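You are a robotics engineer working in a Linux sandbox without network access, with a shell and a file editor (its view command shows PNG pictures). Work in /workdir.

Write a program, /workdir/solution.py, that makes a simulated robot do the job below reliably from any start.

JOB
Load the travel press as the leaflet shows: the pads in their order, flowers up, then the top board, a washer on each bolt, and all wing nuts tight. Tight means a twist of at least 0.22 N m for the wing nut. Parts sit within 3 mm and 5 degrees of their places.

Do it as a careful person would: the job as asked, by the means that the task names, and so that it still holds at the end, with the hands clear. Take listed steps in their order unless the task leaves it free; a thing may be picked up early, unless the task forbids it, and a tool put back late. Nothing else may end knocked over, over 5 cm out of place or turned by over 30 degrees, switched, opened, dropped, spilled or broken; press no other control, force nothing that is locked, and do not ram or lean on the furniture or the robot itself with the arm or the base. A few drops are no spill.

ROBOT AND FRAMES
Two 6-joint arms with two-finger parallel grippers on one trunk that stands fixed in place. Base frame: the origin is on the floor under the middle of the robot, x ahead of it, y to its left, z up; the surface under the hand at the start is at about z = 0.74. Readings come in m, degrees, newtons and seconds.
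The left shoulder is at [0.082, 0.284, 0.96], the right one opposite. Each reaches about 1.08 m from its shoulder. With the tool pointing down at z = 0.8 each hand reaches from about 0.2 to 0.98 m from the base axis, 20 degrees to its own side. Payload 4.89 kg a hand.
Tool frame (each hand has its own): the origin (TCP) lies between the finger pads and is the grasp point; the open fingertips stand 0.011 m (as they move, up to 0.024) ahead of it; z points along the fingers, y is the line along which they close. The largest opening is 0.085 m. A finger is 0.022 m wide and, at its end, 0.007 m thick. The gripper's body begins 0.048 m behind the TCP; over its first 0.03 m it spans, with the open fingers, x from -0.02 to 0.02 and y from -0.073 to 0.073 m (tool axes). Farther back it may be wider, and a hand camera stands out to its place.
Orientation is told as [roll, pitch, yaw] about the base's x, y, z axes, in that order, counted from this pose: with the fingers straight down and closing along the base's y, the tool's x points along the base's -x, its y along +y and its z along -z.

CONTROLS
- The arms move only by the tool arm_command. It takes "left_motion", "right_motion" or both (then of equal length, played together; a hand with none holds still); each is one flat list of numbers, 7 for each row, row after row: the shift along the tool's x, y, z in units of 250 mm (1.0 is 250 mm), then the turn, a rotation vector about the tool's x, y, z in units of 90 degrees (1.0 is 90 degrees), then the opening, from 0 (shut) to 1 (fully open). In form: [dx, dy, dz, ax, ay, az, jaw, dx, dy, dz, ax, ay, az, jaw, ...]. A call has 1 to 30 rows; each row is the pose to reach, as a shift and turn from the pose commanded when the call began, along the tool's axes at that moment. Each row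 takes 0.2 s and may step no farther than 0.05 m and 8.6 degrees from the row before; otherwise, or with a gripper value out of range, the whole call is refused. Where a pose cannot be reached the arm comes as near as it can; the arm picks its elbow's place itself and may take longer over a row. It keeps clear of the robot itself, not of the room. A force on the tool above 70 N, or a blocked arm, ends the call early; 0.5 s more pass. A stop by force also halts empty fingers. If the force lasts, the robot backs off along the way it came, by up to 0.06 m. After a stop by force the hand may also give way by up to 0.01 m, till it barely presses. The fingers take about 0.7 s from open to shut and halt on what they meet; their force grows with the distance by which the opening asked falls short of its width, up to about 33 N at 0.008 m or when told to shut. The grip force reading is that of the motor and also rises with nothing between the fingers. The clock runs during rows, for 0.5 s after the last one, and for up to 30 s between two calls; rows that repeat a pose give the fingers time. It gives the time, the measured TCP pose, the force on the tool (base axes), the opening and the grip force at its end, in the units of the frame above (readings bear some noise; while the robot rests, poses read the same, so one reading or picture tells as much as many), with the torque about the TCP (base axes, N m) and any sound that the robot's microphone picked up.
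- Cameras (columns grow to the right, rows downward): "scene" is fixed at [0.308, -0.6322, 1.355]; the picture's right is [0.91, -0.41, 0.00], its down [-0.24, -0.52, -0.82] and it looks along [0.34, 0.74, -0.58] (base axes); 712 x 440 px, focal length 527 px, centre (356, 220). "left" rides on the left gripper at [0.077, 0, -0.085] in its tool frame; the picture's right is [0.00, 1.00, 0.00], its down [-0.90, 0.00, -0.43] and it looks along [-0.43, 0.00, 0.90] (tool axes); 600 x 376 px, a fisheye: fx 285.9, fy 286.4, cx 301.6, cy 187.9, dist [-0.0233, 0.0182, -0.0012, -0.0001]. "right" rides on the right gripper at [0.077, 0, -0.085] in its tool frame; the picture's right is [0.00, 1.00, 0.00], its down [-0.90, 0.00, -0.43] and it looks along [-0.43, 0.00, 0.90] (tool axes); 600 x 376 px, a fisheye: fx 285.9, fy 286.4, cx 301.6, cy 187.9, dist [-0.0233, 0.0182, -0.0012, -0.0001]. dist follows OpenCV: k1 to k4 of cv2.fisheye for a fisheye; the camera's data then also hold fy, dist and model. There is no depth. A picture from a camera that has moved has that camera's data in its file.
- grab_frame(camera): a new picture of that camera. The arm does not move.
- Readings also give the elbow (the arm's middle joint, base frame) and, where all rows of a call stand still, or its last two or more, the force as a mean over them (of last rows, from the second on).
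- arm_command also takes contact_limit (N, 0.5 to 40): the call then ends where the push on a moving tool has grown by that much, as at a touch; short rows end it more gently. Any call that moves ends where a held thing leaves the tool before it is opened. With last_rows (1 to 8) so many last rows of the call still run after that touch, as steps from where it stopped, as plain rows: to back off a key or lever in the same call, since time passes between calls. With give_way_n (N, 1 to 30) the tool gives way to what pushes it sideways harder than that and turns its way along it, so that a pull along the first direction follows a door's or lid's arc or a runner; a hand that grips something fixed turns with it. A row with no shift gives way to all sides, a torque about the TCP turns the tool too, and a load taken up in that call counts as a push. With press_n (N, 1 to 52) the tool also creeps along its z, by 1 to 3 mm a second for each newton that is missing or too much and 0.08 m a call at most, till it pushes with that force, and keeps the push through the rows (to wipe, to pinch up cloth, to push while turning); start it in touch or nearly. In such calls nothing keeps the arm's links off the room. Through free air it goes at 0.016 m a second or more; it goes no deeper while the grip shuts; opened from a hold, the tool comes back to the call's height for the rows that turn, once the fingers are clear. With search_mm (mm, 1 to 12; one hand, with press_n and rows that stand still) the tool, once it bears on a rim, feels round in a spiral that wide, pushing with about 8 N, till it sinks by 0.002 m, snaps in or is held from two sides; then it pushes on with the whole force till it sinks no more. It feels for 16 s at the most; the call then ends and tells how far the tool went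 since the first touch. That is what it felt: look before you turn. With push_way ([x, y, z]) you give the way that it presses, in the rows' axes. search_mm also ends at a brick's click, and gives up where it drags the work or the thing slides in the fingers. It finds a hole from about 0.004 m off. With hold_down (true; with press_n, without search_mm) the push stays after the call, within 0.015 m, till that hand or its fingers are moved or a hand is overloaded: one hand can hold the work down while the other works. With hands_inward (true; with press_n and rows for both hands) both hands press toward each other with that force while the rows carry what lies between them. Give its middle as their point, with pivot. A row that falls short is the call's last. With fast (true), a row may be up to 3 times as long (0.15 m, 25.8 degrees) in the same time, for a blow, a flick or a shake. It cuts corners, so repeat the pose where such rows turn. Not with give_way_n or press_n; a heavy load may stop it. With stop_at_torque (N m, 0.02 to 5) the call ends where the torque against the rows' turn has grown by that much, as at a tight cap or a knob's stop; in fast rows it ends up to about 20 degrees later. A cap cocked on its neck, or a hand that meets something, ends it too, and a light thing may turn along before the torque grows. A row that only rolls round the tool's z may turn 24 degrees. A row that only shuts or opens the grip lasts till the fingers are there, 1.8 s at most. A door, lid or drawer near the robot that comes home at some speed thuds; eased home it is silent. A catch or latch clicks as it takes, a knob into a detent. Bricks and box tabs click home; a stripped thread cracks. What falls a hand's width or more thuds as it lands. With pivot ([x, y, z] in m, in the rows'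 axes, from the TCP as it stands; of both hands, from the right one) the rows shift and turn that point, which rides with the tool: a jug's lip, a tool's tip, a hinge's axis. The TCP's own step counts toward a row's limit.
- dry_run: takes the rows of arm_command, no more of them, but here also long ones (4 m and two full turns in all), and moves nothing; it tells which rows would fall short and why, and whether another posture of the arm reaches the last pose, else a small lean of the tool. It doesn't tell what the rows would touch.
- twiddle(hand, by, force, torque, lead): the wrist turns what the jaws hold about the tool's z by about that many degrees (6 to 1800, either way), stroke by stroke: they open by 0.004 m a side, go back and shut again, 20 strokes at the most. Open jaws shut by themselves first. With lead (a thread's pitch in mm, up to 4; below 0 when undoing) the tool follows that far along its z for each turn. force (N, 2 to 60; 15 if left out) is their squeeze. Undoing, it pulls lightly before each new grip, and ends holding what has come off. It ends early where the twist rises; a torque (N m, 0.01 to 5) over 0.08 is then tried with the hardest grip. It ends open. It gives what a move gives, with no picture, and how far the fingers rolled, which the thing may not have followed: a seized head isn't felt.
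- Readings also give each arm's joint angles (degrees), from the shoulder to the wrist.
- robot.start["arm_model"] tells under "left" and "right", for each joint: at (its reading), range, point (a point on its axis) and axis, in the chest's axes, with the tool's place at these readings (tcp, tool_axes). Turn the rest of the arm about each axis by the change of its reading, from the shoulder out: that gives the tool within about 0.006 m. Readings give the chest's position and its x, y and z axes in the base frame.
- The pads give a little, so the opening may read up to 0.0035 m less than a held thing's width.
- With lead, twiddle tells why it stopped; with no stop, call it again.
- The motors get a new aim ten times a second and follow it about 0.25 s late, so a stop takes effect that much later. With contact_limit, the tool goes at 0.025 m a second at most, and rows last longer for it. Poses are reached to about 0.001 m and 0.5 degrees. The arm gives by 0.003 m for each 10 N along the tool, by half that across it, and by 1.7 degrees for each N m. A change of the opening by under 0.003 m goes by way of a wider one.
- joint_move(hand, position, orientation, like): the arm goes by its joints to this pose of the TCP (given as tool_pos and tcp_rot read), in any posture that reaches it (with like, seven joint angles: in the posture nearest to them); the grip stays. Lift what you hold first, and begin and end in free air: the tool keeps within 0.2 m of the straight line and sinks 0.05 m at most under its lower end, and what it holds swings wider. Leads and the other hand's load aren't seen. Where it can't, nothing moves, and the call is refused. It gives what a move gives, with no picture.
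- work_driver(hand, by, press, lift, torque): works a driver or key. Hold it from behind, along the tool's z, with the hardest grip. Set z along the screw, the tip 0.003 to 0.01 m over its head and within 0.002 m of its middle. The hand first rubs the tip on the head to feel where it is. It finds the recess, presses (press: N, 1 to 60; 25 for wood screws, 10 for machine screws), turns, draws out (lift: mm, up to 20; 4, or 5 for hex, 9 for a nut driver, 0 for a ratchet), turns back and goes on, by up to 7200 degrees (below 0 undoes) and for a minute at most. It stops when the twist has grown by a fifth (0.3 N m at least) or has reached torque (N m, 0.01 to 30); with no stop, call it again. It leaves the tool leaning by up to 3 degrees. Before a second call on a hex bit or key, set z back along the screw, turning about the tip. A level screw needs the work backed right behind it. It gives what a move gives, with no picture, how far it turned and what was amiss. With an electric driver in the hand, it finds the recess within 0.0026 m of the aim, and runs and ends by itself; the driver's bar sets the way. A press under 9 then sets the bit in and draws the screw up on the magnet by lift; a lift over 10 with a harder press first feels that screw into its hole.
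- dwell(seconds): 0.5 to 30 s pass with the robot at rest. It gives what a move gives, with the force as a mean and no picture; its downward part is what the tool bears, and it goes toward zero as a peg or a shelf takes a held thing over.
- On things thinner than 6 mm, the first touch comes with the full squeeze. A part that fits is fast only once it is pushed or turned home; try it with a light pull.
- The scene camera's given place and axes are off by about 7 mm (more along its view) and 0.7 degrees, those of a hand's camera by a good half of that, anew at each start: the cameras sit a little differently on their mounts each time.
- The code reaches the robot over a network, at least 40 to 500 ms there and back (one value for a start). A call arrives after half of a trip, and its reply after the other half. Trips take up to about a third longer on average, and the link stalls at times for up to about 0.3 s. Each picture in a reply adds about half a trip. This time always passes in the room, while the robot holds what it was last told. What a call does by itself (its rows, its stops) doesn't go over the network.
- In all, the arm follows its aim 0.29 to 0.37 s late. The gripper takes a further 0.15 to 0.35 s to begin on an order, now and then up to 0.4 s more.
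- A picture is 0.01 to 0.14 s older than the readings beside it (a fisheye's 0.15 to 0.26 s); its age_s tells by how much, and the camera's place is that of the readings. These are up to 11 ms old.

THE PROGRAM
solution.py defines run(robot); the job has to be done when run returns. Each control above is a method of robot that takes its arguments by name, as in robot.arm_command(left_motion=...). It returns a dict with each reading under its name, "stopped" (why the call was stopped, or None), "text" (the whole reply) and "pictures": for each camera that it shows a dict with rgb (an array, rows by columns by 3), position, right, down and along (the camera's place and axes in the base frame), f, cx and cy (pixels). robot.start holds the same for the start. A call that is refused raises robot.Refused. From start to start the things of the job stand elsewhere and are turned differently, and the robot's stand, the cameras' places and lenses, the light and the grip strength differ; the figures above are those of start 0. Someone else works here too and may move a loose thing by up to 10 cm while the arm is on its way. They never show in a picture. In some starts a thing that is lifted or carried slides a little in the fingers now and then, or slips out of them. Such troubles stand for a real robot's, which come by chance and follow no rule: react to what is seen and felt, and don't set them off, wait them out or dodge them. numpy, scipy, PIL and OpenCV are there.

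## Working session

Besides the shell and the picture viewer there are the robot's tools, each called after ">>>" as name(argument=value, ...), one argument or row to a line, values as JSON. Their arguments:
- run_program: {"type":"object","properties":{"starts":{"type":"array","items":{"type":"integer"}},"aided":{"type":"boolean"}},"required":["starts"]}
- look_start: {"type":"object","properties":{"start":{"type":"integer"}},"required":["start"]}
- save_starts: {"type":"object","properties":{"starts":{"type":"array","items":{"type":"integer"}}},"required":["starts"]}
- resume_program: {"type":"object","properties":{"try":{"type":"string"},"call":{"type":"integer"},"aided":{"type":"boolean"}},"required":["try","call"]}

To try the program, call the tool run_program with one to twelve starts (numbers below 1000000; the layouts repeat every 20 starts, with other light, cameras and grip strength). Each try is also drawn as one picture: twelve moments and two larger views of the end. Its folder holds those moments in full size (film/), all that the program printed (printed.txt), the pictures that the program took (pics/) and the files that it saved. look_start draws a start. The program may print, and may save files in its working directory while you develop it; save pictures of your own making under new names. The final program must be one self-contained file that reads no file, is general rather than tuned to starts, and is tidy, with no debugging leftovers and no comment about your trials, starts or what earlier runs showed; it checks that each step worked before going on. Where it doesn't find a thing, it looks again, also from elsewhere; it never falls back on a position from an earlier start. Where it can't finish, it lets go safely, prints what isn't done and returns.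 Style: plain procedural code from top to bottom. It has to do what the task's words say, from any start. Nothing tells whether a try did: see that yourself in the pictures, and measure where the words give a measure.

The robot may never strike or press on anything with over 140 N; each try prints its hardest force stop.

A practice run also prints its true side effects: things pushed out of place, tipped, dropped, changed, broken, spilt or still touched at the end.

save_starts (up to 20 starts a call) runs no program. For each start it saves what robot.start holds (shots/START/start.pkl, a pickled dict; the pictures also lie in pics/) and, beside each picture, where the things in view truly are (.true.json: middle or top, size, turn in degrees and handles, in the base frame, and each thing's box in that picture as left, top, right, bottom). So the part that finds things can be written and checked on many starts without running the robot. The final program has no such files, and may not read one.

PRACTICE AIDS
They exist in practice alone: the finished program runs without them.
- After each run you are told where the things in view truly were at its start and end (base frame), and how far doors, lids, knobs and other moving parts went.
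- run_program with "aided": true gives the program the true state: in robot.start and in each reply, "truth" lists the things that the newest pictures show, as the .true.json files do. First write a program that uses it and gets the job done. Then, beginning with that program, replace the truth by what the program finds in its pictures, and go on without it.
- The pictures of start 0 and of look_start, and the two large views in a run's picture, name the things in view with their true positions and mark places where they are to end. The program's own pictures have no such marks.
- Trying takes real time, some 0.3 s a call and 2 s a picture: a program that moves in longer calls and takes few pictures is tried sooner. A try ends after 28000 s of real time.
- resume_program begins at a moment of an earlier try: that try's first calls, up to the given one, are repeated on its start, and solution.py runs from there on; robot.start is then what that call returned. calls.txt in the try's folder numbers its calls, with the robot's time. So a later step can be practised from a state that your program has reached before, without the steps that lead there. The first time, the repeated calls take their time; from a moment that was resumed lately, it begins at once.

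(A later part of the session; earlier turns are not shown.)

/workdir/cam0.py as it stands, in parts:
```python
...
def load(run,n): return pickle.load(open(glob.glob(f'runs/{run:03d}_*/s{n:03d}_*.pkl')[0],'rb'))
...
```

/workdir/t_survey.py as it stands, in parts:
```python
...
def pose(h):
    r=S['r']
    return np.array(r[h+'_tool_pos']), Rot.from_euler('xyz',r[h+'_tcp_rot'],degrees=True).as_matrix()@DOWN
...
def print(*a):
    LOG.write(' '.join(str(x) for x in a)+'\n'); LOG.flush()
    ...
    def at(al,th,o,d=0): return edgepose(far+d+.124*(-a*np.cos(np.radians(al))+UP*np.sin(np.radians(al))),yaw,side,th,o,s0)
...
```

```bash
mkdir -p /workdir/src; cd /workdir; cat > src/a_head.py <<'E'
"""Load the travel press: five pads, the top board, four washers, four tight wing nuts.

Lengths are in metres and angles in degrees. A pose is (position, rotation matrix) in the
base frame; a place is (x, y, yaw) of a thing that lies flat.
"""
import itertools

import cv2
import numpy as np
from scipy.optimize import least_squares, linear_sum_assignment
from scipy.spatial.transform import Rotation

# The kit, and the order of the pads on its leaflet.
PAD_ORDER = ["green", "yellow", "pink", "blue", "white"]
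MAT_HALF, MAT_THICK = (0.16, 0.42), 0.009
STAND_HALF, STAND_HEIGHT = 0.036, 0.024
PAD_HALF, PAD_SIDE, PAD_THICK = 0.062, 0.0385, 0.004
BOARD_HALF, BASE_THICK, TOP_THICK = 0.07, 0.015, 0.01
HANDLE_HALF, HANDLE_HEIGHT = (0.008, 0.031), 0.022
BOLT_SPAN, BOLT_RADIUS, BOLT_HEIGHT = 0.054, 0.004, 0.056
WASHER_RADIUS, WASHER_HOLE, WASHER_THICK, STRIP_HEIGHT = 0.012, 0.0042, 0.002, 0.008
NUT_SPAN, NUT_BOSS, NUT_HEIGHT = 0.039, 0.016, 0.02
PRESS_HEIGHT = BASE_THICK + len(PAD_ORDER) * PAD_THICK + TOP_THICK
CORNERS = [(1, 1), (-1, 1), (1, -1), (-1, -1)]

# The robot.
SIDE = {"left": 1, "right": -1}
OTHER = {"left": "right", "right": "left"}
TABLE_ABOUT = 0.74
OPEN = 0.085
LENS = np.array([0.077, 0.0, -0.085])
DOWN = np.diag([-1.0, 1.0, -1.0])
UP = np.array([0.0, 0.0, 1.0])

rig = {}   # the robot and its newest readings
arms = {}  # for each hand: the commanded pose and opening, and its camera's correction
kit = {}   # where the things were last seen


class Unfinished(Exception):
    """A step could not be done."""


# ---------------------------------------------------------------- geometry

def turned(vector):
    return cv2.Rodrigues(np.radians(np.asarray(vector, float)))[0]


def rx(angle):
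    return turned([angle, 0, 0])


def ry(angle):
    return turned([0, angle, 0])


def rz(angle):
    return turned([0, 0, angle])


def turn_of(rot):
    return Rotation.from_matrix(rot).as_rotvec(degrees=True)


def wrap(angle, period=360):
    return (angle + period / 2) % period - period / 2


def length(vectors):
    return np.linalg.norm(vectors, axis=-1)


def unit(vectors):
    return vectors / (length(vectors)[..., None] + 1e-12)


def bearing(vector):
    return np.degrees(np.arctan2(vector[1], vector[0]))


def flat(place, height=0.0):
    """The pose of a place, at a height over the mat."""
    return np.array([place[0], place[1], kit["level"] + height]), rz(place[2])


def outer(pose, points):
    return pose[0] + np.asarray(points, float) @ pose[1].T


def inner(pose, points):
    return (np.asarray(points, float) - pose[0]) @ pose[1]


def polygon(corners, step=0.004):
    """Points along an anticlockwise outline, and its direction at each."""
    corners = np.array([[x, y, 0.0] for x, y in corners])
    points, ways = [], []
    for a, b in zip(corners, np.roll(corners, -1, axis=0)):
        count = max(2, int(length(b - a) / step))
        points += [a + (b - a) * (i + 1) / (count + 1) for i in range(count)]
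        ways += [unit(b - a)] * count
    return np.array(points), np.array(ways)


def oblong(x, y, step=0.004):
    return polygon([(x, -y), (x, y), (-x, y), (-x, -y)], step)


def circle(radius, count=36):
    angles = np.arange(count) * 2 * np.pi / count
    spokes = np.stack([np.cos(angles), np.sin(angles), 0 * angles], axis=1)
    return radius * spokes, np.cross(UP, spokes)


def pad_outline():
    a, b = PAD_HALF, PAD_SIDE
    return polygon([(a, -b), (a, b), (b, a), (-b, a), (-a, b), (-a, -b), (-b, -a), (b, -a)], 0.003)


def placed(pose, outline):
    return outer(pose, outline[0]), outline[1] @ pose[1].T


def joined(outlines):
    return tuple(np.concatenate(part) for part in zip(*outlines))


PAD_EDGE = pad_outline()
BOARD_EDGE = oblong(BOARD_HALF, BOARD_HALF, 0.0025)
WASHER_EDGE = circle(WASHER_RADIUS)


E
cat > src/c_cam.py <<'E'
# ---------------------------------------------------------------- pictures

def make_view(picture, hand=None):
    """A picture with its camera's data and a mask of what the own fingers leave free."""
    view = dict(picture, hand=hand, image=np.asarray(picture["rgb"], np.float32))
    view["given"] = (np.array(picture["position"], float),
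                     np.array([picture["right"], picture["down"], picture["along"]], float).T)
    view["pose"] = view["given"]
    view["free"] = np.ones(view["image"].shape[:2], np.float32)
    if hand:
        correct(view, arms[hand]["lens"])
        rows, columns = np.indices(view["free"].shape)
        view["free"][np.hypot(columns - view["cx"], rows - view["cy"]) > 1.02 * view["f"]] = 0
        for each in SIDE:
            for piece in gripper_pieces(opening(each))[:6 if each == hand else None]:
                points = outer(measured(each), piece)
                if inner(view["pose"], points)[:, 2].min() > 0:
                    cv2.fillConvexPoly(view["free"], cv2.convexHull(project(view, points).astype(np.int32)), 0)
    return view


def correct(view, lens):
    view["pose"] = outer(view["given"], lens[:3]), view["given"][1] @ turned(lens[3:6])


def project(view, points):
    local = inner(view["pose"], points)
    focal = np.array([view["f"], view.get("fy", view["f"])])
    if view.get("model") == "fisheye":
        off = length(local[..., :2]) + 1e-12
        angle = np.arctan2(off, local[..., 2])
        scale = angle * np.polyval([*view["dist"][::-1], 1], angle ** 2) / off
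    else:
        scale = 1 / np.maximum(local[..., 2], 1e-3)
    return local[..., :2] * scale[..., None] * focal + [view["cx"], view["cy"]]


def sample(image, pixels):
    pixels = np.asarray(pixels, np.float32)
    values = cv2.remap(image, pixels.reshape(len(pixels), -1, 2), None, cv2.INTER_LINEAR)
    return values.reshape(pixels.shape[:-1] + image.shape[2:])


def plan(view, pose, half, step, image=None):
    """The picture laid flat on a plane: values, what is seen, and each cell's point."""
    xs, ys = (np.arange(-round(h / step), round(h / step) + 1) * step for h in half)
    points = outer(pose, np.stack([*np.meshgrid(xs, ys), np.zeros((len(ys), len(xs)))], axis=-1))
    pixels = project(view, points)
    return sample(view["image"] if image is None else image, pixels), sample(view["free"], pixels) > 0.99, points


def brightness(image):
    return image @ np.float32([0.6, 0.25, 0.15])


def greenness(image):
    return (image[..., 1] - image[..., 0]) / (image[..., 1] + image[..., 0] + 10)


def woodiness(image):
    return (image[..., 0] - image[..., 2]) / (image[..., 0] + image[..., 2] + 10)


def is_mat(image):
    return (greenness(image) > 0.06) & (image[..., 1] > 1.03 * image[..., 2]) & (image[..., 1] > 20)


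def find_edges(view, image, outline, reach):
    """The strongest step across an outline within reach pixels; in a grey image, a step down outward."""
    points, ways = outline
    pixels = project(view, points)
    along = unit(project(view, points + 0.0005 * ways) - pixels)
    normals = np.stack([-along[:, 1], along[:, 0]], axis=1)
    shifts = np.arange(-reach - 1.5, reach + 1.6, 0.5)
    lines = pixels[:, None] + shifts[:, None] * normals[:, None]
    profile = sum(sample(image, lines + k * along[:, None]) for k in (-0.8, 0, 0.8)) / 3
    steps = profile[:, :-4] - profile[:, 4:]
    steps = length(steps) if steps.ndim == 3 else steps
    shifts = shifts[2:-2]
    best = 1 + np.argmax((steps * (1 - 0.3 * (shifts / reach) ** 2))[:, 1:-1], axis=1)
    before, peak, after = (steps[np.arange(len(best)), best + k] for k in (-1, 0, 1))
    shift = shifts[best] + np.clip(0.25 * (after - before) / np.maximum(2 * peak - before - after, 1e-6), -0.5, 0.5)
    seen = sample(view["free"], lines).min(axis=1) > 0.99
    clear = seen & (peak > 8) & (peak >= before) & (peak >= after)
    return pixels + shift[:, None] * normals, normals, clear, seen


def fit(views, images, model, guess, doubt, reaches=(6, 3, 2)):
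    """Adjust numbers till the outline model(numbers, view) lies on edges in the images.

    Gives the numbers and the share of the visible outline that lies on an edge.
    """
    guess, doubt = np.array(guess, float), np.array(doubt, float)
    change = np.zeros(len(guess))
    for reach in reaches:
        found = [find_edges(view, image, model(guess + change * doubt, view), reach)
                 for view, image in zip(views, images)]
        pixels, normals, clear, seen = joined(found)

        def gaps(change):
            drawn = [project(view, model(guess + change * doubt, view)[0]) for view in views]
            return np.concatenate([((np.concatenate(drawn) - pixels) * normals).sum(axis=1)[clear], 0.3 * change])

        change = least_squares(gaps, change, loss="soft_l1", f_scale=0.3, max_nfev=15).x
        change = least_squares(gaps, change, loss="cauchy", f_scale=0.25 * reach, max_nfev=15).x
    good = (np.abs(gaps(change)[:clear.sum()]) < 1.0).sum()
    return guess + change * doubt, good / max(seen.sum(), 0.4 * len(seen))


def match_outline(view, image, pose, half, outline, yaws, step=0.002, count=1, apart=0.06):
    """The places on a plane where an outline best encloses a bright patch, as (score, place)."""
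    values, seen, points = plan(view, pose, half, step, image)
    slope = np.stack([cv2.Sobel(values, -1, 1, 0, ksize=5), cv2.Sobel(values, -1, 0, 1, ksize=5)], axis=-1) / 48
    slope *= (cv2.erode(seen.astype(np.uint8), np.ones((5, 5))) / (length(slope) + 15))[..., None]
    size = int(length(outline[0]).max() / step) + 2
    scores = []
    for yaw in yaws:
        spots, ways = placed((np.zeros(3), rz(yaw)), outline)
        kernel = np.zeros((2 * size + 1, 2 * size + 1, 2), np.float32)
        cells = np.round(spots / step).astype(int) + size
        np.add.at(kernel, (cells[:, 1], cells[:, 0]), np.cross(UP, ways)[:, :2] / len(spots))
        scores.append(sum(cv2.filter2D(slope[..., k], -1, kernel[..., k], borderType=cv2.BORDER_CONSTANT)
                          for k in (0, 1)))
    which = np.argmax(scores, axis=0)
    return [(score, np.array([*points[cell][:2], bearing(pose[1][:, 0]) + yaws[which[cell]]]))
            for score, cell in peaks(np.max(scores, axis=0), count, apart / step)]


def peaks(scores, count, apart):
    scores, found = scores.astype(np.float32), []
    for _ in range(count):
        cell = np.unravel_index(np.argmax(scores), scores.shape)
        found.append((float(scores[cell]), cell))
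        cv2.circle(scores, (int(cell[1]), int(cell[0])), int(apart), -1e9, -1)
    return found


E
cat > src/b_move.py <<'E'
# ---------------------------------------------------------------- the arms

def measured(hand):
    rot = Rotation.from_euler("xyz", rig[hand + "_tcp_rot"], degrees=True).as_matrix()
    return np.array(rig[hand + "_tool_pos"], float), rot @ DOWN


def opening(hand):
    return rig[hand + "_opening"]


def tip(jaw):
    """How far the fingertips stand ahead of the TCP."""
    return float(np.interp(jaw, [0, 0.024, 0.04, 0.06, OPEN], [0.024, 0.024, 0.0227, 0.019, 0.011]))


def gripper_pieces(jaw):
    """Points on the fingers, their links, the palm and the camera, in the tool frame."""
    def piece(a, b, count):
        across = np.linspace(0, 1, 5)
        rings = np.linspace(a, b, count)
        return np.array([[x * (2 * u - 1), y0 + (y1 - y0) * v, z] for x, y0, y1, z in rings
                         for u in across for v in across if u in (0, 1) or v in (0, 1)])

    y, z = jaw / 2, tip(jaw)
    finger = [piece([0.011, y, y + 0.007, z], [0.011, y, y + 0.007, z - 0.007], 2),
              piece([0.011, y, y + 0.013, z - 0.007], [0.011, y, y + 0.013, z - 0.038], 7),
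              piece([0.02, y + 0.002, y + 0.031, z - 0.04], [0.02, 0.005, 0.064 + 0.12 * jaw, z - 0.09], 9)]
    pieces = finger + [points * [1, -1, 1] for points in finger]
    pieces.append(np.concatenate([circle(0.04, 20)[0] - UP * back for back in np.linspace(0.078, 0.2, 8)]))
    pieces.append(piece([0.02, -0.018, 0.018, 0.01], [0.02, -0.018, 0.018, -0.035], 4) + LENS + [0.006, 0, 0])
    return pieces


def posture(hand, pose):
    """The arm at a tool pose: its wrist's middle, the forearm's end, its heading, and if it gets there."""
    shoulder = np.array([0.06, 0.42 * SIDE[hand], 0.0]) + rig["chest position"]
    wrist = pose[0] - 0.242 * pose[1][:, 2]
    span = wrist - shoulder
    heading = bearing(span) + SIDE[hand] * np.degrees(np.arcsin(0.134 / max(length(span[:2]), 0.14)))
    across = rz(heading)[:, 1]
    link = np.cross(pose[1][:, 2], across)
    forearm = wrist - 0.1 * unit(link) + 0.127 * SIDE[hand] * across
    possible = (0.22 < length(forearm - shoulder) < 0.811 and length(link) > 0.3
                and pose[1][:, 0] @ unit(link) < np.cos(np.radians(12)))
    return wrist, forearm, heading, possible


def arm_points(hand, pose):
    """Middles of balls of about 0.06 m radius that cover the hand, the wrist and the forearm's end."""
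    wrist, forearm, _, _ = posture(hand, pose)
    return np.concatenate([np.linspace(outer(pose, [0, 0, -0.03]), wrist, 5),
                           np.linspace(wrist, forearm, 4), [outer(pose, LENS * [0.7, 1, 1])]])


def reachable(hand, pose):
    return posture(hand, pose)[3]


def hands_apart(hand, pose, other_pose=None):
    others = arm_points(OTHER[hand], other_pose or arms[OTHER[hand]]["pose"])
    return length(arm_points(hand, pose)[:, None] - others).min()


def call(control, **arguments):
    reply = getattr(rig["robot"], control)(**arguments)
    rig.update({key: value for key, value in reply.items() if key.startswith(("left_", "right_"))})
    return reply


def numbers_of(start, rows):
    return [float(value) for position, rot, jaw in rows
            for value in (*inner(start, position) / 0.25, *turn_of(start[1].T @ rot) / 90, jaw / OPEN)]


def rows_along(hand, way, step=0.045, turn=8.3):
    """Rows through the (position, rotation, opening) points of a way; None keeps a value."""
    rows = [(*arms[hand]["pose"], arms[hand]["jaw"])]
    for point in way:
        last = rows[-1]
        position, rot, jaw = (old if new is None else new for old, new in zip(last, point))
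        swing = turn_of(last[1].T @ rot)
        count = int(max(1, np.ceil(length(position - last[0]) / step), np.ceil(length(swing) / turn)))
        rows += [(last[0] + (position - last[0]) * share, last[1] @ turned(swing * share), jaw)
                 for share in np.arange(1, count + 1) / count]
    return rows[1:]


def play(hand, rows, **options):
    """Run rows. Gives why they stopped early (or None), and keeps track of the commanded pose."""
    arm = arms[hand]
    for first in range(0, len(rows), 30):
        part, start = rows[first:first + 30], arm["pose"]
        reply = call("arm_command", **{hand + "_motion": numbers_of(start, part)}, **options)
        stopped, (position, rot) = reply["stopped"], measured(hand)
        arm["pose"], arm["jaw"] = part[-1][:2], part[-1][2]
        if stopped and "row's line" in reply["text"]:
            way, axis = unit(part[-1][0] - start[0]), unit(turn_of(start[1].T @ part[0][1]))
            arm["pose"] = (start[0] + way * (way @ (position - start[0])),
                           start[1] @ turned(axis * (axis @ turn_of(start[1].T @ rot))))
            arm["doubt"] = arm["doubt"] + way ** 2
        elif stopped or "press_n" in options or length(position - arm["pose"][0]) > 0.008:
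            arm["pose"], arm["doubt"] = (position, rot), np.ones(3)
        elif length(np.array(rig[hand + "_force"])) < 2.5 and length(part[-1][0] - start[0]) > 0.002:
            share = arm["doubt"] / (arm["doubt"] + 2)
            arm["pose"] = arm["pose"][0] + share * (position - arm["pose"][0]), arm["pose"][1]
            arm["doubt"] = arm["doubt"] * (1 - share)
        if stopped:
            return stopped
    return None


def move(hand, position=None, rot=None, jaw=None, step=0.045, turn=8.3, **options):
    return play(hand, rows_along(hand, [(position, rot, jaw)], step, turn), **options)


def shift(hand, by, **options):
    return move(hand, arms[hand]["pose"][0] + by, **options)


def grip(hand, jaw):
    move(hand, jaw=jaw)
    return opening(hand)


def lean_and_yaw(hand, pose):
    """A tool's rotation as a lean from straight down after a yaw that the last joint can give."""
    axis = np.cross(-UP, pose[1][:, 2])
    lean = unit(axis) * np.degrees(np.arctan2(length(axis), -pose[1][2, 2]))
    heading = posture(hand, pose)[2]
    return np.array([*lean, heading + wrap(bearing(-(turned(-lean) @ pose[1])[:, 0]) - heading)])


def way_to(hand, pose, jaw=None, height=0.135):
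    """A way to a pose: up to a height over the mat, across, and down with a slow end."""
    start = arms[hand]["pose"]
    ends = [np.array([*position[:2], max(position[2], kit["level"] + height)]) for position in (start[0], pose[0])]
    first, last = lean_and_yaw(hand, start), lean_and_yaw(hand, pose)
    count = int(max(length(ends[1] - ends[0]) / 0.044, length(last - first) / 8)) + 1
    way = [(ends[0], None, None)]
    for share in np.arange(1, count + 1) / count:
        angles = first + (last - first) * share
        position, rot = ends[0] + (ends[1] - ends[0]) * share, turned(angles[:3]) @ rz(angles[3]) @ DOWN
        ahead = rz(posture(hand, (position, rot))[2])[:, 0]
        tries = (position - ahead * back for back in (0, 0.015, 0.03, -0.02, 0.05, -0.04, 0.08))
        way.append((next((spot for spot in tries if reachable(hand, (spot, rot))), position), rot, jaw))
    return way + [(pose[0] + UP * 0.004, None, None), (pose[0] + UP * 0.001, None, None), (*pose, None)]


def allowed(hand, way):
    """Whether the robot itself finds every point of a way in reach."""
    rows = rows_along(hand, way, step=0.3, turn=45)
    rows = [rows[int(i)] for i in np.linspace(0, len(rows) - 1, min(len(rows), 30))]
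    try:
        return "short" not in call("dry_run", **{hand + "_motion": numbers_of(arms[hand]["pose"], rows)})["text"]
    except rig["robot"].Refused:
        return False


def travel(hand, pose, jaw=None, height=0.135, step=0.045):
    return play(hand, rows_along(hand, way_to(hand, pose, jaw, height), step))


def rest_pose(hand):
    return np.array([0.48, 0.5 * SIDE[hand], kit["level"] + 0.25]), DOWN


def park(hand):
    if length(arms[hand]["pose"][0] - rest_pose(hand)[0]) > 0.02:
        travel(hand, rest_pose(hand), OPEN)


E
cat > off.py <<'E'
# offline harness
import glob,pickle,time,sys
src=''.join(open(f).read() for f in sorted(glob.glob('/workdir/src/[a-y]_*.py')))
exec(compile(src,'sol','exec'))
np.set_printoptions(precision=2,suppress=True,linewidth=200)
kit['level']=.749
for h in SIDE: arms[h]=dict(lens=np.zeros(6),doubt=np.zeros(3),jaw=OPEN)
def files(run,tag): return sorted(glob.glob(f'/workdir/runs/{run}/s*_{tag}.pkl'))
def V(f):
    d=pickle.load(open(f,'rb')); rig.update(d['r'])
    if 'kit' in d: kit.update(d['kit']); arms.update(d['arms'])
    else:
        for h in SIDE: arms[h]['pose']=measured(h)
    v=make_view(d['pic'],d['cam'] if d['cam']!='scene' else None); v['truth']=d['truth']; v['file']=f; v['tool']=measured(d['cam']) if d['cam']!='scene' else None; return v
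def TP(v,name): return [np.array([*t['centre'][:2],t['yaw']+90]) for t in v['truth'] if name in t['name']]
def mm(e,per=90): return np.array([e[0]*1000,e[1]*1000,wrap(e[2],per)])
def draw(v,outlines,centre=None,half=100,out=400,image=None):
    P=[project(v,o[0]) for o in outlines]
    c=P[0].mean(0) if centre is None else project(v,centre); s=out/2/half
    im=cv2.warpAffine(np.clip(v['image'] if image is None else image,0,255).astype(np.uint8),np.array([[s,0,out/2-s*c[0]],[0,s,out/2-s*c[1]]]),(out,out),flags=cv2.INTER_CUBIC)
    if im.ndim==2: im=cv2.cvtColor(im,cv2.COLOR_GRAY2RGB)
    for p,col in zip(P,[(255,0,0),(0,255,255),(255,255,0),(255,0,255)]*9):
        for q in p: cv2.circle(im,tuple(np.round((q-c)*s+out/2).astype(int).tolist()),1,col,-1)
    return im
def sheet(ims,cols,name='v/a.png',labels=None):
    ims=[np.ascontiguousarray(i) for i in ims]
    for i,l in zip(ims,labels or []): cv2.putText(i,str(l),(2,11),0,.38,(255,255,0),1)
    while len(ims)%cols: ims.append(ims[0]*0)
    cv2.imwrite(name,np.vstack([np.hstack(ims[i:i+cols]) for i in range(0,len(ims),cols)])[...,::-1])
E
cat > t1.py <<'E'
from off import *
def board_outline(place,view,low,high):
    points,ways=placed(flat(place,high),BOARD_EDGE)
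    facing=((view['pose'][0]-points)*np.cross(ways,UP)).sum(axis=1)>0
    points[facing,2]-=high-low
    return points,ways
for run in ['007_start%d'%s for s in (0,3,5,9,12,13,18)]:
  for h in SIDE:
    arms[h]['lens']=np.zeros(6)
    vs=[V(f) for f in files(run,h+'_cal')]
    t=TP(vs[0],'base')[0]
    for v in vs: v['f0']=v['f'],v['fy'],v['cx'],v['cy']
    def model(n,v):
        correct(v,n[3:9]); v['f']=v['f0'][0]*(1+n[10]);v['fy']=v['f0'][1]*(1+n[10])
        p,w=placed(flat(n[:3],BASE_THICK),BOARD_EDGE)
        return p+np.cross(w,UP)*n[9],w
    for fd in (1e-6,.02):
        n,q=fit(vs,[brightness(v['image']) for v in vs],model,[*t,0,0,0,0,0,0,0,0],[.01,.01,3,.005,.005,.005,.5,.5,.5,.001,fd],(14,6,3,2))
        print(run,h,mm(n[:3]-t),n[3:6]*1000,n[6:9],n[9:]*1000,round(q,2))
E
python3 t1.py
```

```text
007_start0 left [ 0.95  0.35 -0.04] [ 1.34 -1.43  1.8 ] [-0.1  -0.05  0.35] [-0.38  0.  ] 0.91
007_start0 left [ 0.95  0.34 -0.07] [ 1.35 -0.58  1.  ] [ 0.18 -0.06  0.37] [-0.78  9.68] 0.91
007_start0 right [-0.44  1.08 -0.75] [ 1.33 -2.29  4.42] [ 0.11 -0.42  0.69] [-0.39  0.  ] 0.89
007_start0 right [-0.44  1.08 -0.73] [ 1.28 -2.14  4.28] [ 0.16 -0.41  0.68] [-0.48  1.91] 0.88
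007_start3 left [-0.37 -0.26 -0.18] [-0.86  1.76  5.93] [-0.62 -0.32  0.25] [-0.43  0.  ] 0.86
007_start3 left [-0.37 -0.27 -0.22] [-0.82  2.59  4.99] [-0.32 -0.33  0.26] [-0.8  10.11] 0.88
007_start3 right [ 0.14  0.66 -0.22] [-0.01 -0.32  6.21] [-0.4  -0.32 -0.13] [-0.36  0.  ] 0.9
007_start3 right [ 0.14  0.67 -0.21] [-0.07  0.24  5.66] [-0.21 -0.3  -0.14] [-0.62  6.44] 0.91
007_start5 left [ 0.95 -0.    0.02] [-0.21  1.5   3.7 ] [-0.43  0.34 -0.09] [-0.34  0.  ] 0.9
007_start5 left [ 0.94 -0.01  0.02] [-0.22  2.2   3.08] [-0.18  0.34 -0.1 ] [-0.68  7.9 ] 0.88
007_start5 right [-0.09  0.63 -0.36] [-1.27 -4.65 -2.9 ] [-0.35 -0.3   0.06] [-0.2  0. ] 0.91
007_start5 right [-0.09  0.63 -0.39] [-1.19 -4.12 -3.51] [-0.18 -0.32  0.08] [-0.44  6.27] 0.91
007_start9 left [ 0.04 -1.37  0.3 ] [ 2.41 -4.15 -1.86] [ 0.12  0.62 -0.67] [-0.39  0.  ] 0.84
007_start9 left [ 0.04 -1.39  0.32] [ 2.3  -3.04 -3.08] [ 0.46  0.63 -0.68] [-0.83 12.1 ] 0.84
007_start9 right [ 1.21 -0.25  0.27] [ 2.5  -3.77  3.08] [-0.11  0.23 -0.11] [0.07 0.  ] 0.89
007_start9 right [ 1.21 -0.26  0.24] [ 2.55 -3.32  2.62] [ 0.03  0.2  -0.09] [-0.12  4.81] 0.88
007_start12 left [ 0.84 -0.34  0.31] [ 1.79 -1.39  1.29] [-0.36  0.29 -0.1 ] [-0.52  0.  ] 0.9
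007_start12 left [ 0.84 -0.34  0.35] [ 1.63 -0.46  0.32] [-0.06  0.33 -0.13] [-0.88 10.01] 0.9
007_start12 right [0.59 0.86 0.16] [ 0.71 -1.55 -0.36] [ 0.21  0.01 -0.13] [-0.32  0.  ] 0.9
007_start12 right [0.59 0.85 0.14] [ 0.77 -1.33 -0.55] [ 0.28 -0.02 -0.11] [-0.43  2.5 ] 0.89
007_start13 left [ 0.02 -0.49 -0.37] [ 0.75 -1.88  3.  ] [0.12 0.23 0.58] [-0.5  0. ] 0.91
007_start13 left [ 0.01 -0.49 -0.39] [ 0.78 -1.22  2.17] [0.34 0.21 0.6 ] [-0.78  7.92] 0.89
007_start13 right [ 1.39 -0.22 -0.41] [ 0.3   4.07 -8.45] [ 0.09 -0.34  0.5 ] [-0.06  0.  ] 0.91
007_start13 right [ 1.37 -0.33 -0.48] [ 0.19  4.   -8.7 ] [ 0.1  -0.35  0.57] [-0.35  4.94] 0.92
007_start18 left [-0.36 -0.57  0.31] [2.32 0.19 0.97] [-0.76  0.09  0.05] [-0.48  0.  ] 0.88
007_start18 left [-0.37 -0.58  0.36] [2.17 0.73 0.42] [-0.57  0.14  0.01] [-0.71  5.81] 0.86
007_start18 right [ 1.04 -0.15 -0.35] [ 3.08  1.51 -2.11] [ 0.04 -0.43 -0.08] [-0.51  0.  ] 0.91
007_start18 right [ 1.04 -0.16 -0.35] [ 3.1   1.72 -2.31] [ 0.1  -0.44 -0.08] [-0.58  1.93] 0.9
```

```bash
cd /workdir; cat > t1.py <<'E'
from off import *
for run in ['007_start%d'%s for s in (0,9,12,18)]:
  for h in SIDE:
    arms[h]['lens']=np.zeros(6)
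    vs=[V(f) for f in files(run,h+'_cal')+files(run,h+'_survey')]
    names=['base','press top','blue','green']
    T=[TP(vs[0],k)[0] for k in names]
    spec=[(BOARD_EDGE,0,BASE_THICK-.001),(BOARD_EDGE,0,TOP_THICK-.001),(PAD_EDGE,.028,.028),(PAD_EDGE,.028,.028)]
    for v in vs:
        v['keep']=[]
        for t,(e,lo,hi) in zip(T,spec):
            p,w=placed(flat(t,hi),e); v['keep'].append(((v['pose'][0]-p)*np.cross(w,UP)).sum(1)<0)
    def model(n,v):
        correct(v,n[:6]); O=[]
        for i,(e,lo,hi) in enumerate(spec):
            k=v['keep'][i]; p,w=placed(flat(n[7+3*i:10+3*i],hi),(e[0][k],e[1][k])); O.append((p+np.cross(w,UP)*n[6]*length(p-v['pose'][0])[:,None]/.2,w))
        return joined(O)
    I=[brightness(v['image']) for v in vs]
    n,q=fit(vs,I,model,[0]*7+[*np.ravel(T)],[.005,.005,.005,.5,.5,.5,.001]+[.01,.01,3]*4,(10,6,3,2))
    print(run,h,n[:3]*1000,n[3:6],n[6:7]*1000,round(q,2),*[mm(n[7+3*i:10+3*i]-T[i]) for i in range(3)])
    o=[]
    for v,im in zip(vs,I):
        m,_=fit([v],[im],lambda k,v:model(np.r_[n[:3],k,n[6:]],v),n[3:6],[.5]*3,(2,)); o.append(m-n[3:6])
    print('    ',*o, 'cam-vs-tool sd',np.std([turn_of(v['tool'][1].T@v['given'][1]) for v in vs],0),np.std([inner(v['tool'],v['given'][0]) for v in vs],0)*1000)
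E
python3 t1.py
```

```text
007_start0 left [ 1.36 -0.36  2.05] [ 0.21 -0.04  0.29] [0.02] 0.91 [0.93 0.34 0.01] [ 1.2  -0.63  0.07] [0.76 0.52 0.11]
     [ 0.02 -0.   -0.03] [ 0.02 -0.01 -0.06] [-0.04 -0.    0.01] [ 0.02 -0.    0.05] [-0.01  0.    0.  ] cam-vs-tool sd [0.04 0.03 0.03] [0.34 0.65 0.19]
007_start0 right [ 0.16 -2.02  4.18] [ 0.18 -0.    0.27] [0.1] 0.9 [-0.41  1.16 -0.21] [-0.8   0.23 -0.25] [ 0.21  2.59 -0.21]
     [ 0.02  0.04 -0.09] [ 0.01 -0.01 -0.06] [ 0.01 -0.02  0.02] [-0.03  0.01  0.08] [0.05 0.01 0.06] cam-vs-tool sd [0.05 0.05 0.04] [0.63 0.42 0.19]
007_start9 left [ 3.11 -3.03 -1.77] [ 0.42  0.4  -0.52] [0.06] 0.89 [ 0.06 -1.44  0.09] [ 0.62 -2.72  0.08] [-0.31 -1.57  0.05]
     [ 0.02 -0.03  0.02] [ 0.03 -0.   -0.1 ] [-0.04 -0.    0.03] [ 0.01 -0.01  0.06] [ 0.01  0.01 -0.02] cam-vs-tool sd [0.08 0.05 0.04] [0.51 0.44 0.11]
007_start9 right [ 2.9  -2.74  4.29] [0.22 0.03 0.16] [0.12] 0.87 [ 1.21 -0.42 -0.07] [ 1.15 -1.35 -0.08] [ 1.33  0.45 -0.01]
     [ 0.04 -0.03  0.02] [-0.03  0.03 -0.09] [-0.02 -0.03  0.02] [0.01 0.04 0.1 ] [-0.    0.    0.03] cam-vs-tool sd [0.08 0.03 0.04] [0.36 0.69 0.17]
007_start12 left [ 2.51 -0.52  1.27] [-0.12  0.07  0.02] [-0.02] 0.92 [ 0.83 -0.39  0.14] [ 1.35 -1.39  0.02] [ 0.38 -0.28  0.14]
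     [ 0.   -0.02 -0.  ] [ 0.04 -0.   -0.07] [-0.02  0.    0.03] [ 0.02 -0.01  0.05] [ 0.    0.01 -0.03] cam-vs-tool sd [0.02 0.04 0.03] [0.29 0.4  0.16]
007_start12 right [ 0.92 -0.89 -0.22] [ 0.39 -0.09  0.04] [0.08] 0.9 [ 0.6   0.83 -0.02] [ 0.55  0.1  -0.18] [0.68 1.65 0.05]
     [ 0.03 -0.01 -0.05] [-0.02  0.03 -0.06] [-0.02 -0.01 -0.  ] [0.03 0.   0.08] [0.03 0.   0.05] cam-vs-tool sd [0.05 0.05 0.01] [0.54 0.32 0.11]
007_start18 left [3.04 0.91 0.88] [-0.55 -0.13  0.17] [0.03] 0.91 [-0.38 -0.62  0.12] [ 0.18 -1.24  0.04] [-0.56 -0.56  0.01]
     [-0.03 -0.01 -0.05] [ 0.04 -0.01 -0.07] [0.   0.01 0.02] [ 0.01 -0.03  0.06] [-0.    0.01 -0.01] cam-vs-tool sd [0.05 0.06 0.02] [0.56 0.49 0.14]
007_start18 right [ 2.41  2.13 -2.3 ] [ 0.19 -0.2  -0.29] [-0.01] 0.91 [ 1.1  -0.12 -0.07] [ 0.93 -0.9  -0.14] [ 1.27  0.68 -0.06]
     [ 0.04  0.   -0.03] [-0.01  0.   -0.05] [-0.02 -0.01 -0.01] [0.01 0.01 0.07] [0.02 0.01 0.05] cam-vs-tool sd [0.01 0.02 0.02] [0.38 0.51 0.22]
```

```bash
cd /workdir; cat > t2.py <<'E'
from off import *
for run in ['007_start%d'%s for s in (0,9,12,18)]:
  for h in SIDE:
    vs=[V(f) for f in files(run,h+'_*')]
    A=np.vstack([np.hstack([v['tool'][1],np.eye(3)]) for v in vs]); b=np.concatenate([v['given'][0]-v['tool'][0] for v in vs])*1000
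    x=np.linalg.lstsq(A,b,rcond=None)[0]; print(run,h,x,(A@x-b).std())
    d=pickle.load(open('shots/%s/start.pkl'%run[9:],'rb')); print('   start: model tcp - reading',(np.array(d['arm_model'][h]['tcp'])+[0,0,.96]-d[h+'_tool_pos'])*1000, 'cam',(d['pictures'][h]['position']-d[h+'_tool_pos']-DOWN@LENS)*1000)
E
python3 t2.py
```

```text
007_start0 left [ 76.78  -0.09 -84.5    0.96   0.27  -0.14] 0.10720681308525225
   start: model tcp - reading [ 0.1 -0.1 -0.1] cam [ 1.5  0.  -0.8]
007_start0 right [ 76.88  -0.   -84.58  -0.22   1.02   0.98] 0.17226075834702884
   start: model tcp - reading [0.  0.1 0.1] cam [-0.2  0.9  0.7]
007_start9 left [ 76.97  -0.04 -84.68  -0.12  -0.89  -0.35] 0.15743283340141181
   start: model tcp - reading [-0.1 -0.1 -0. ] cam [-0.3 -1.  -0.6]
007_start9 right [ 76.81  -0.05 -84.43   0.97   0.04   1.12] 0.16295083275443653
   start: model tcp - reading [-0.1 -0.1  0.3] cam [ 0.9 -0.1  0.8]
007_start12 left [ 76.85  -0.11 -84.47   0.59  -0.44  -0.08] 0.14242096676292632
   start: model tcp - reading [0. 0. 0.] cam [ 0.7 -0.4 -0.4]
007_start12 right [ 76.91  -0.03 -84.3    0.47   0.73   1.01] 0.16472361075340833
   start: model tcp - reading [-0.1  0.2  0.2] cam [0.6 0.8 0.4]
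007_start18 left [ 76.93   0.07 -84.39  -0.49  -0.93   0.03] 0.1392886649975295
   start: model tcp - reading [-0.1 -0.2  0. ] cam [-0.7 -1.  -0.8]
007_start18 right [ 76.89  -0.02 -84.59   1.03  -0.42   1.01] 0.14328763021149024
   start: model tcp - reading [-0.1 -0.2  0. ] cam [ 1.4 -0.3  0.4]
```

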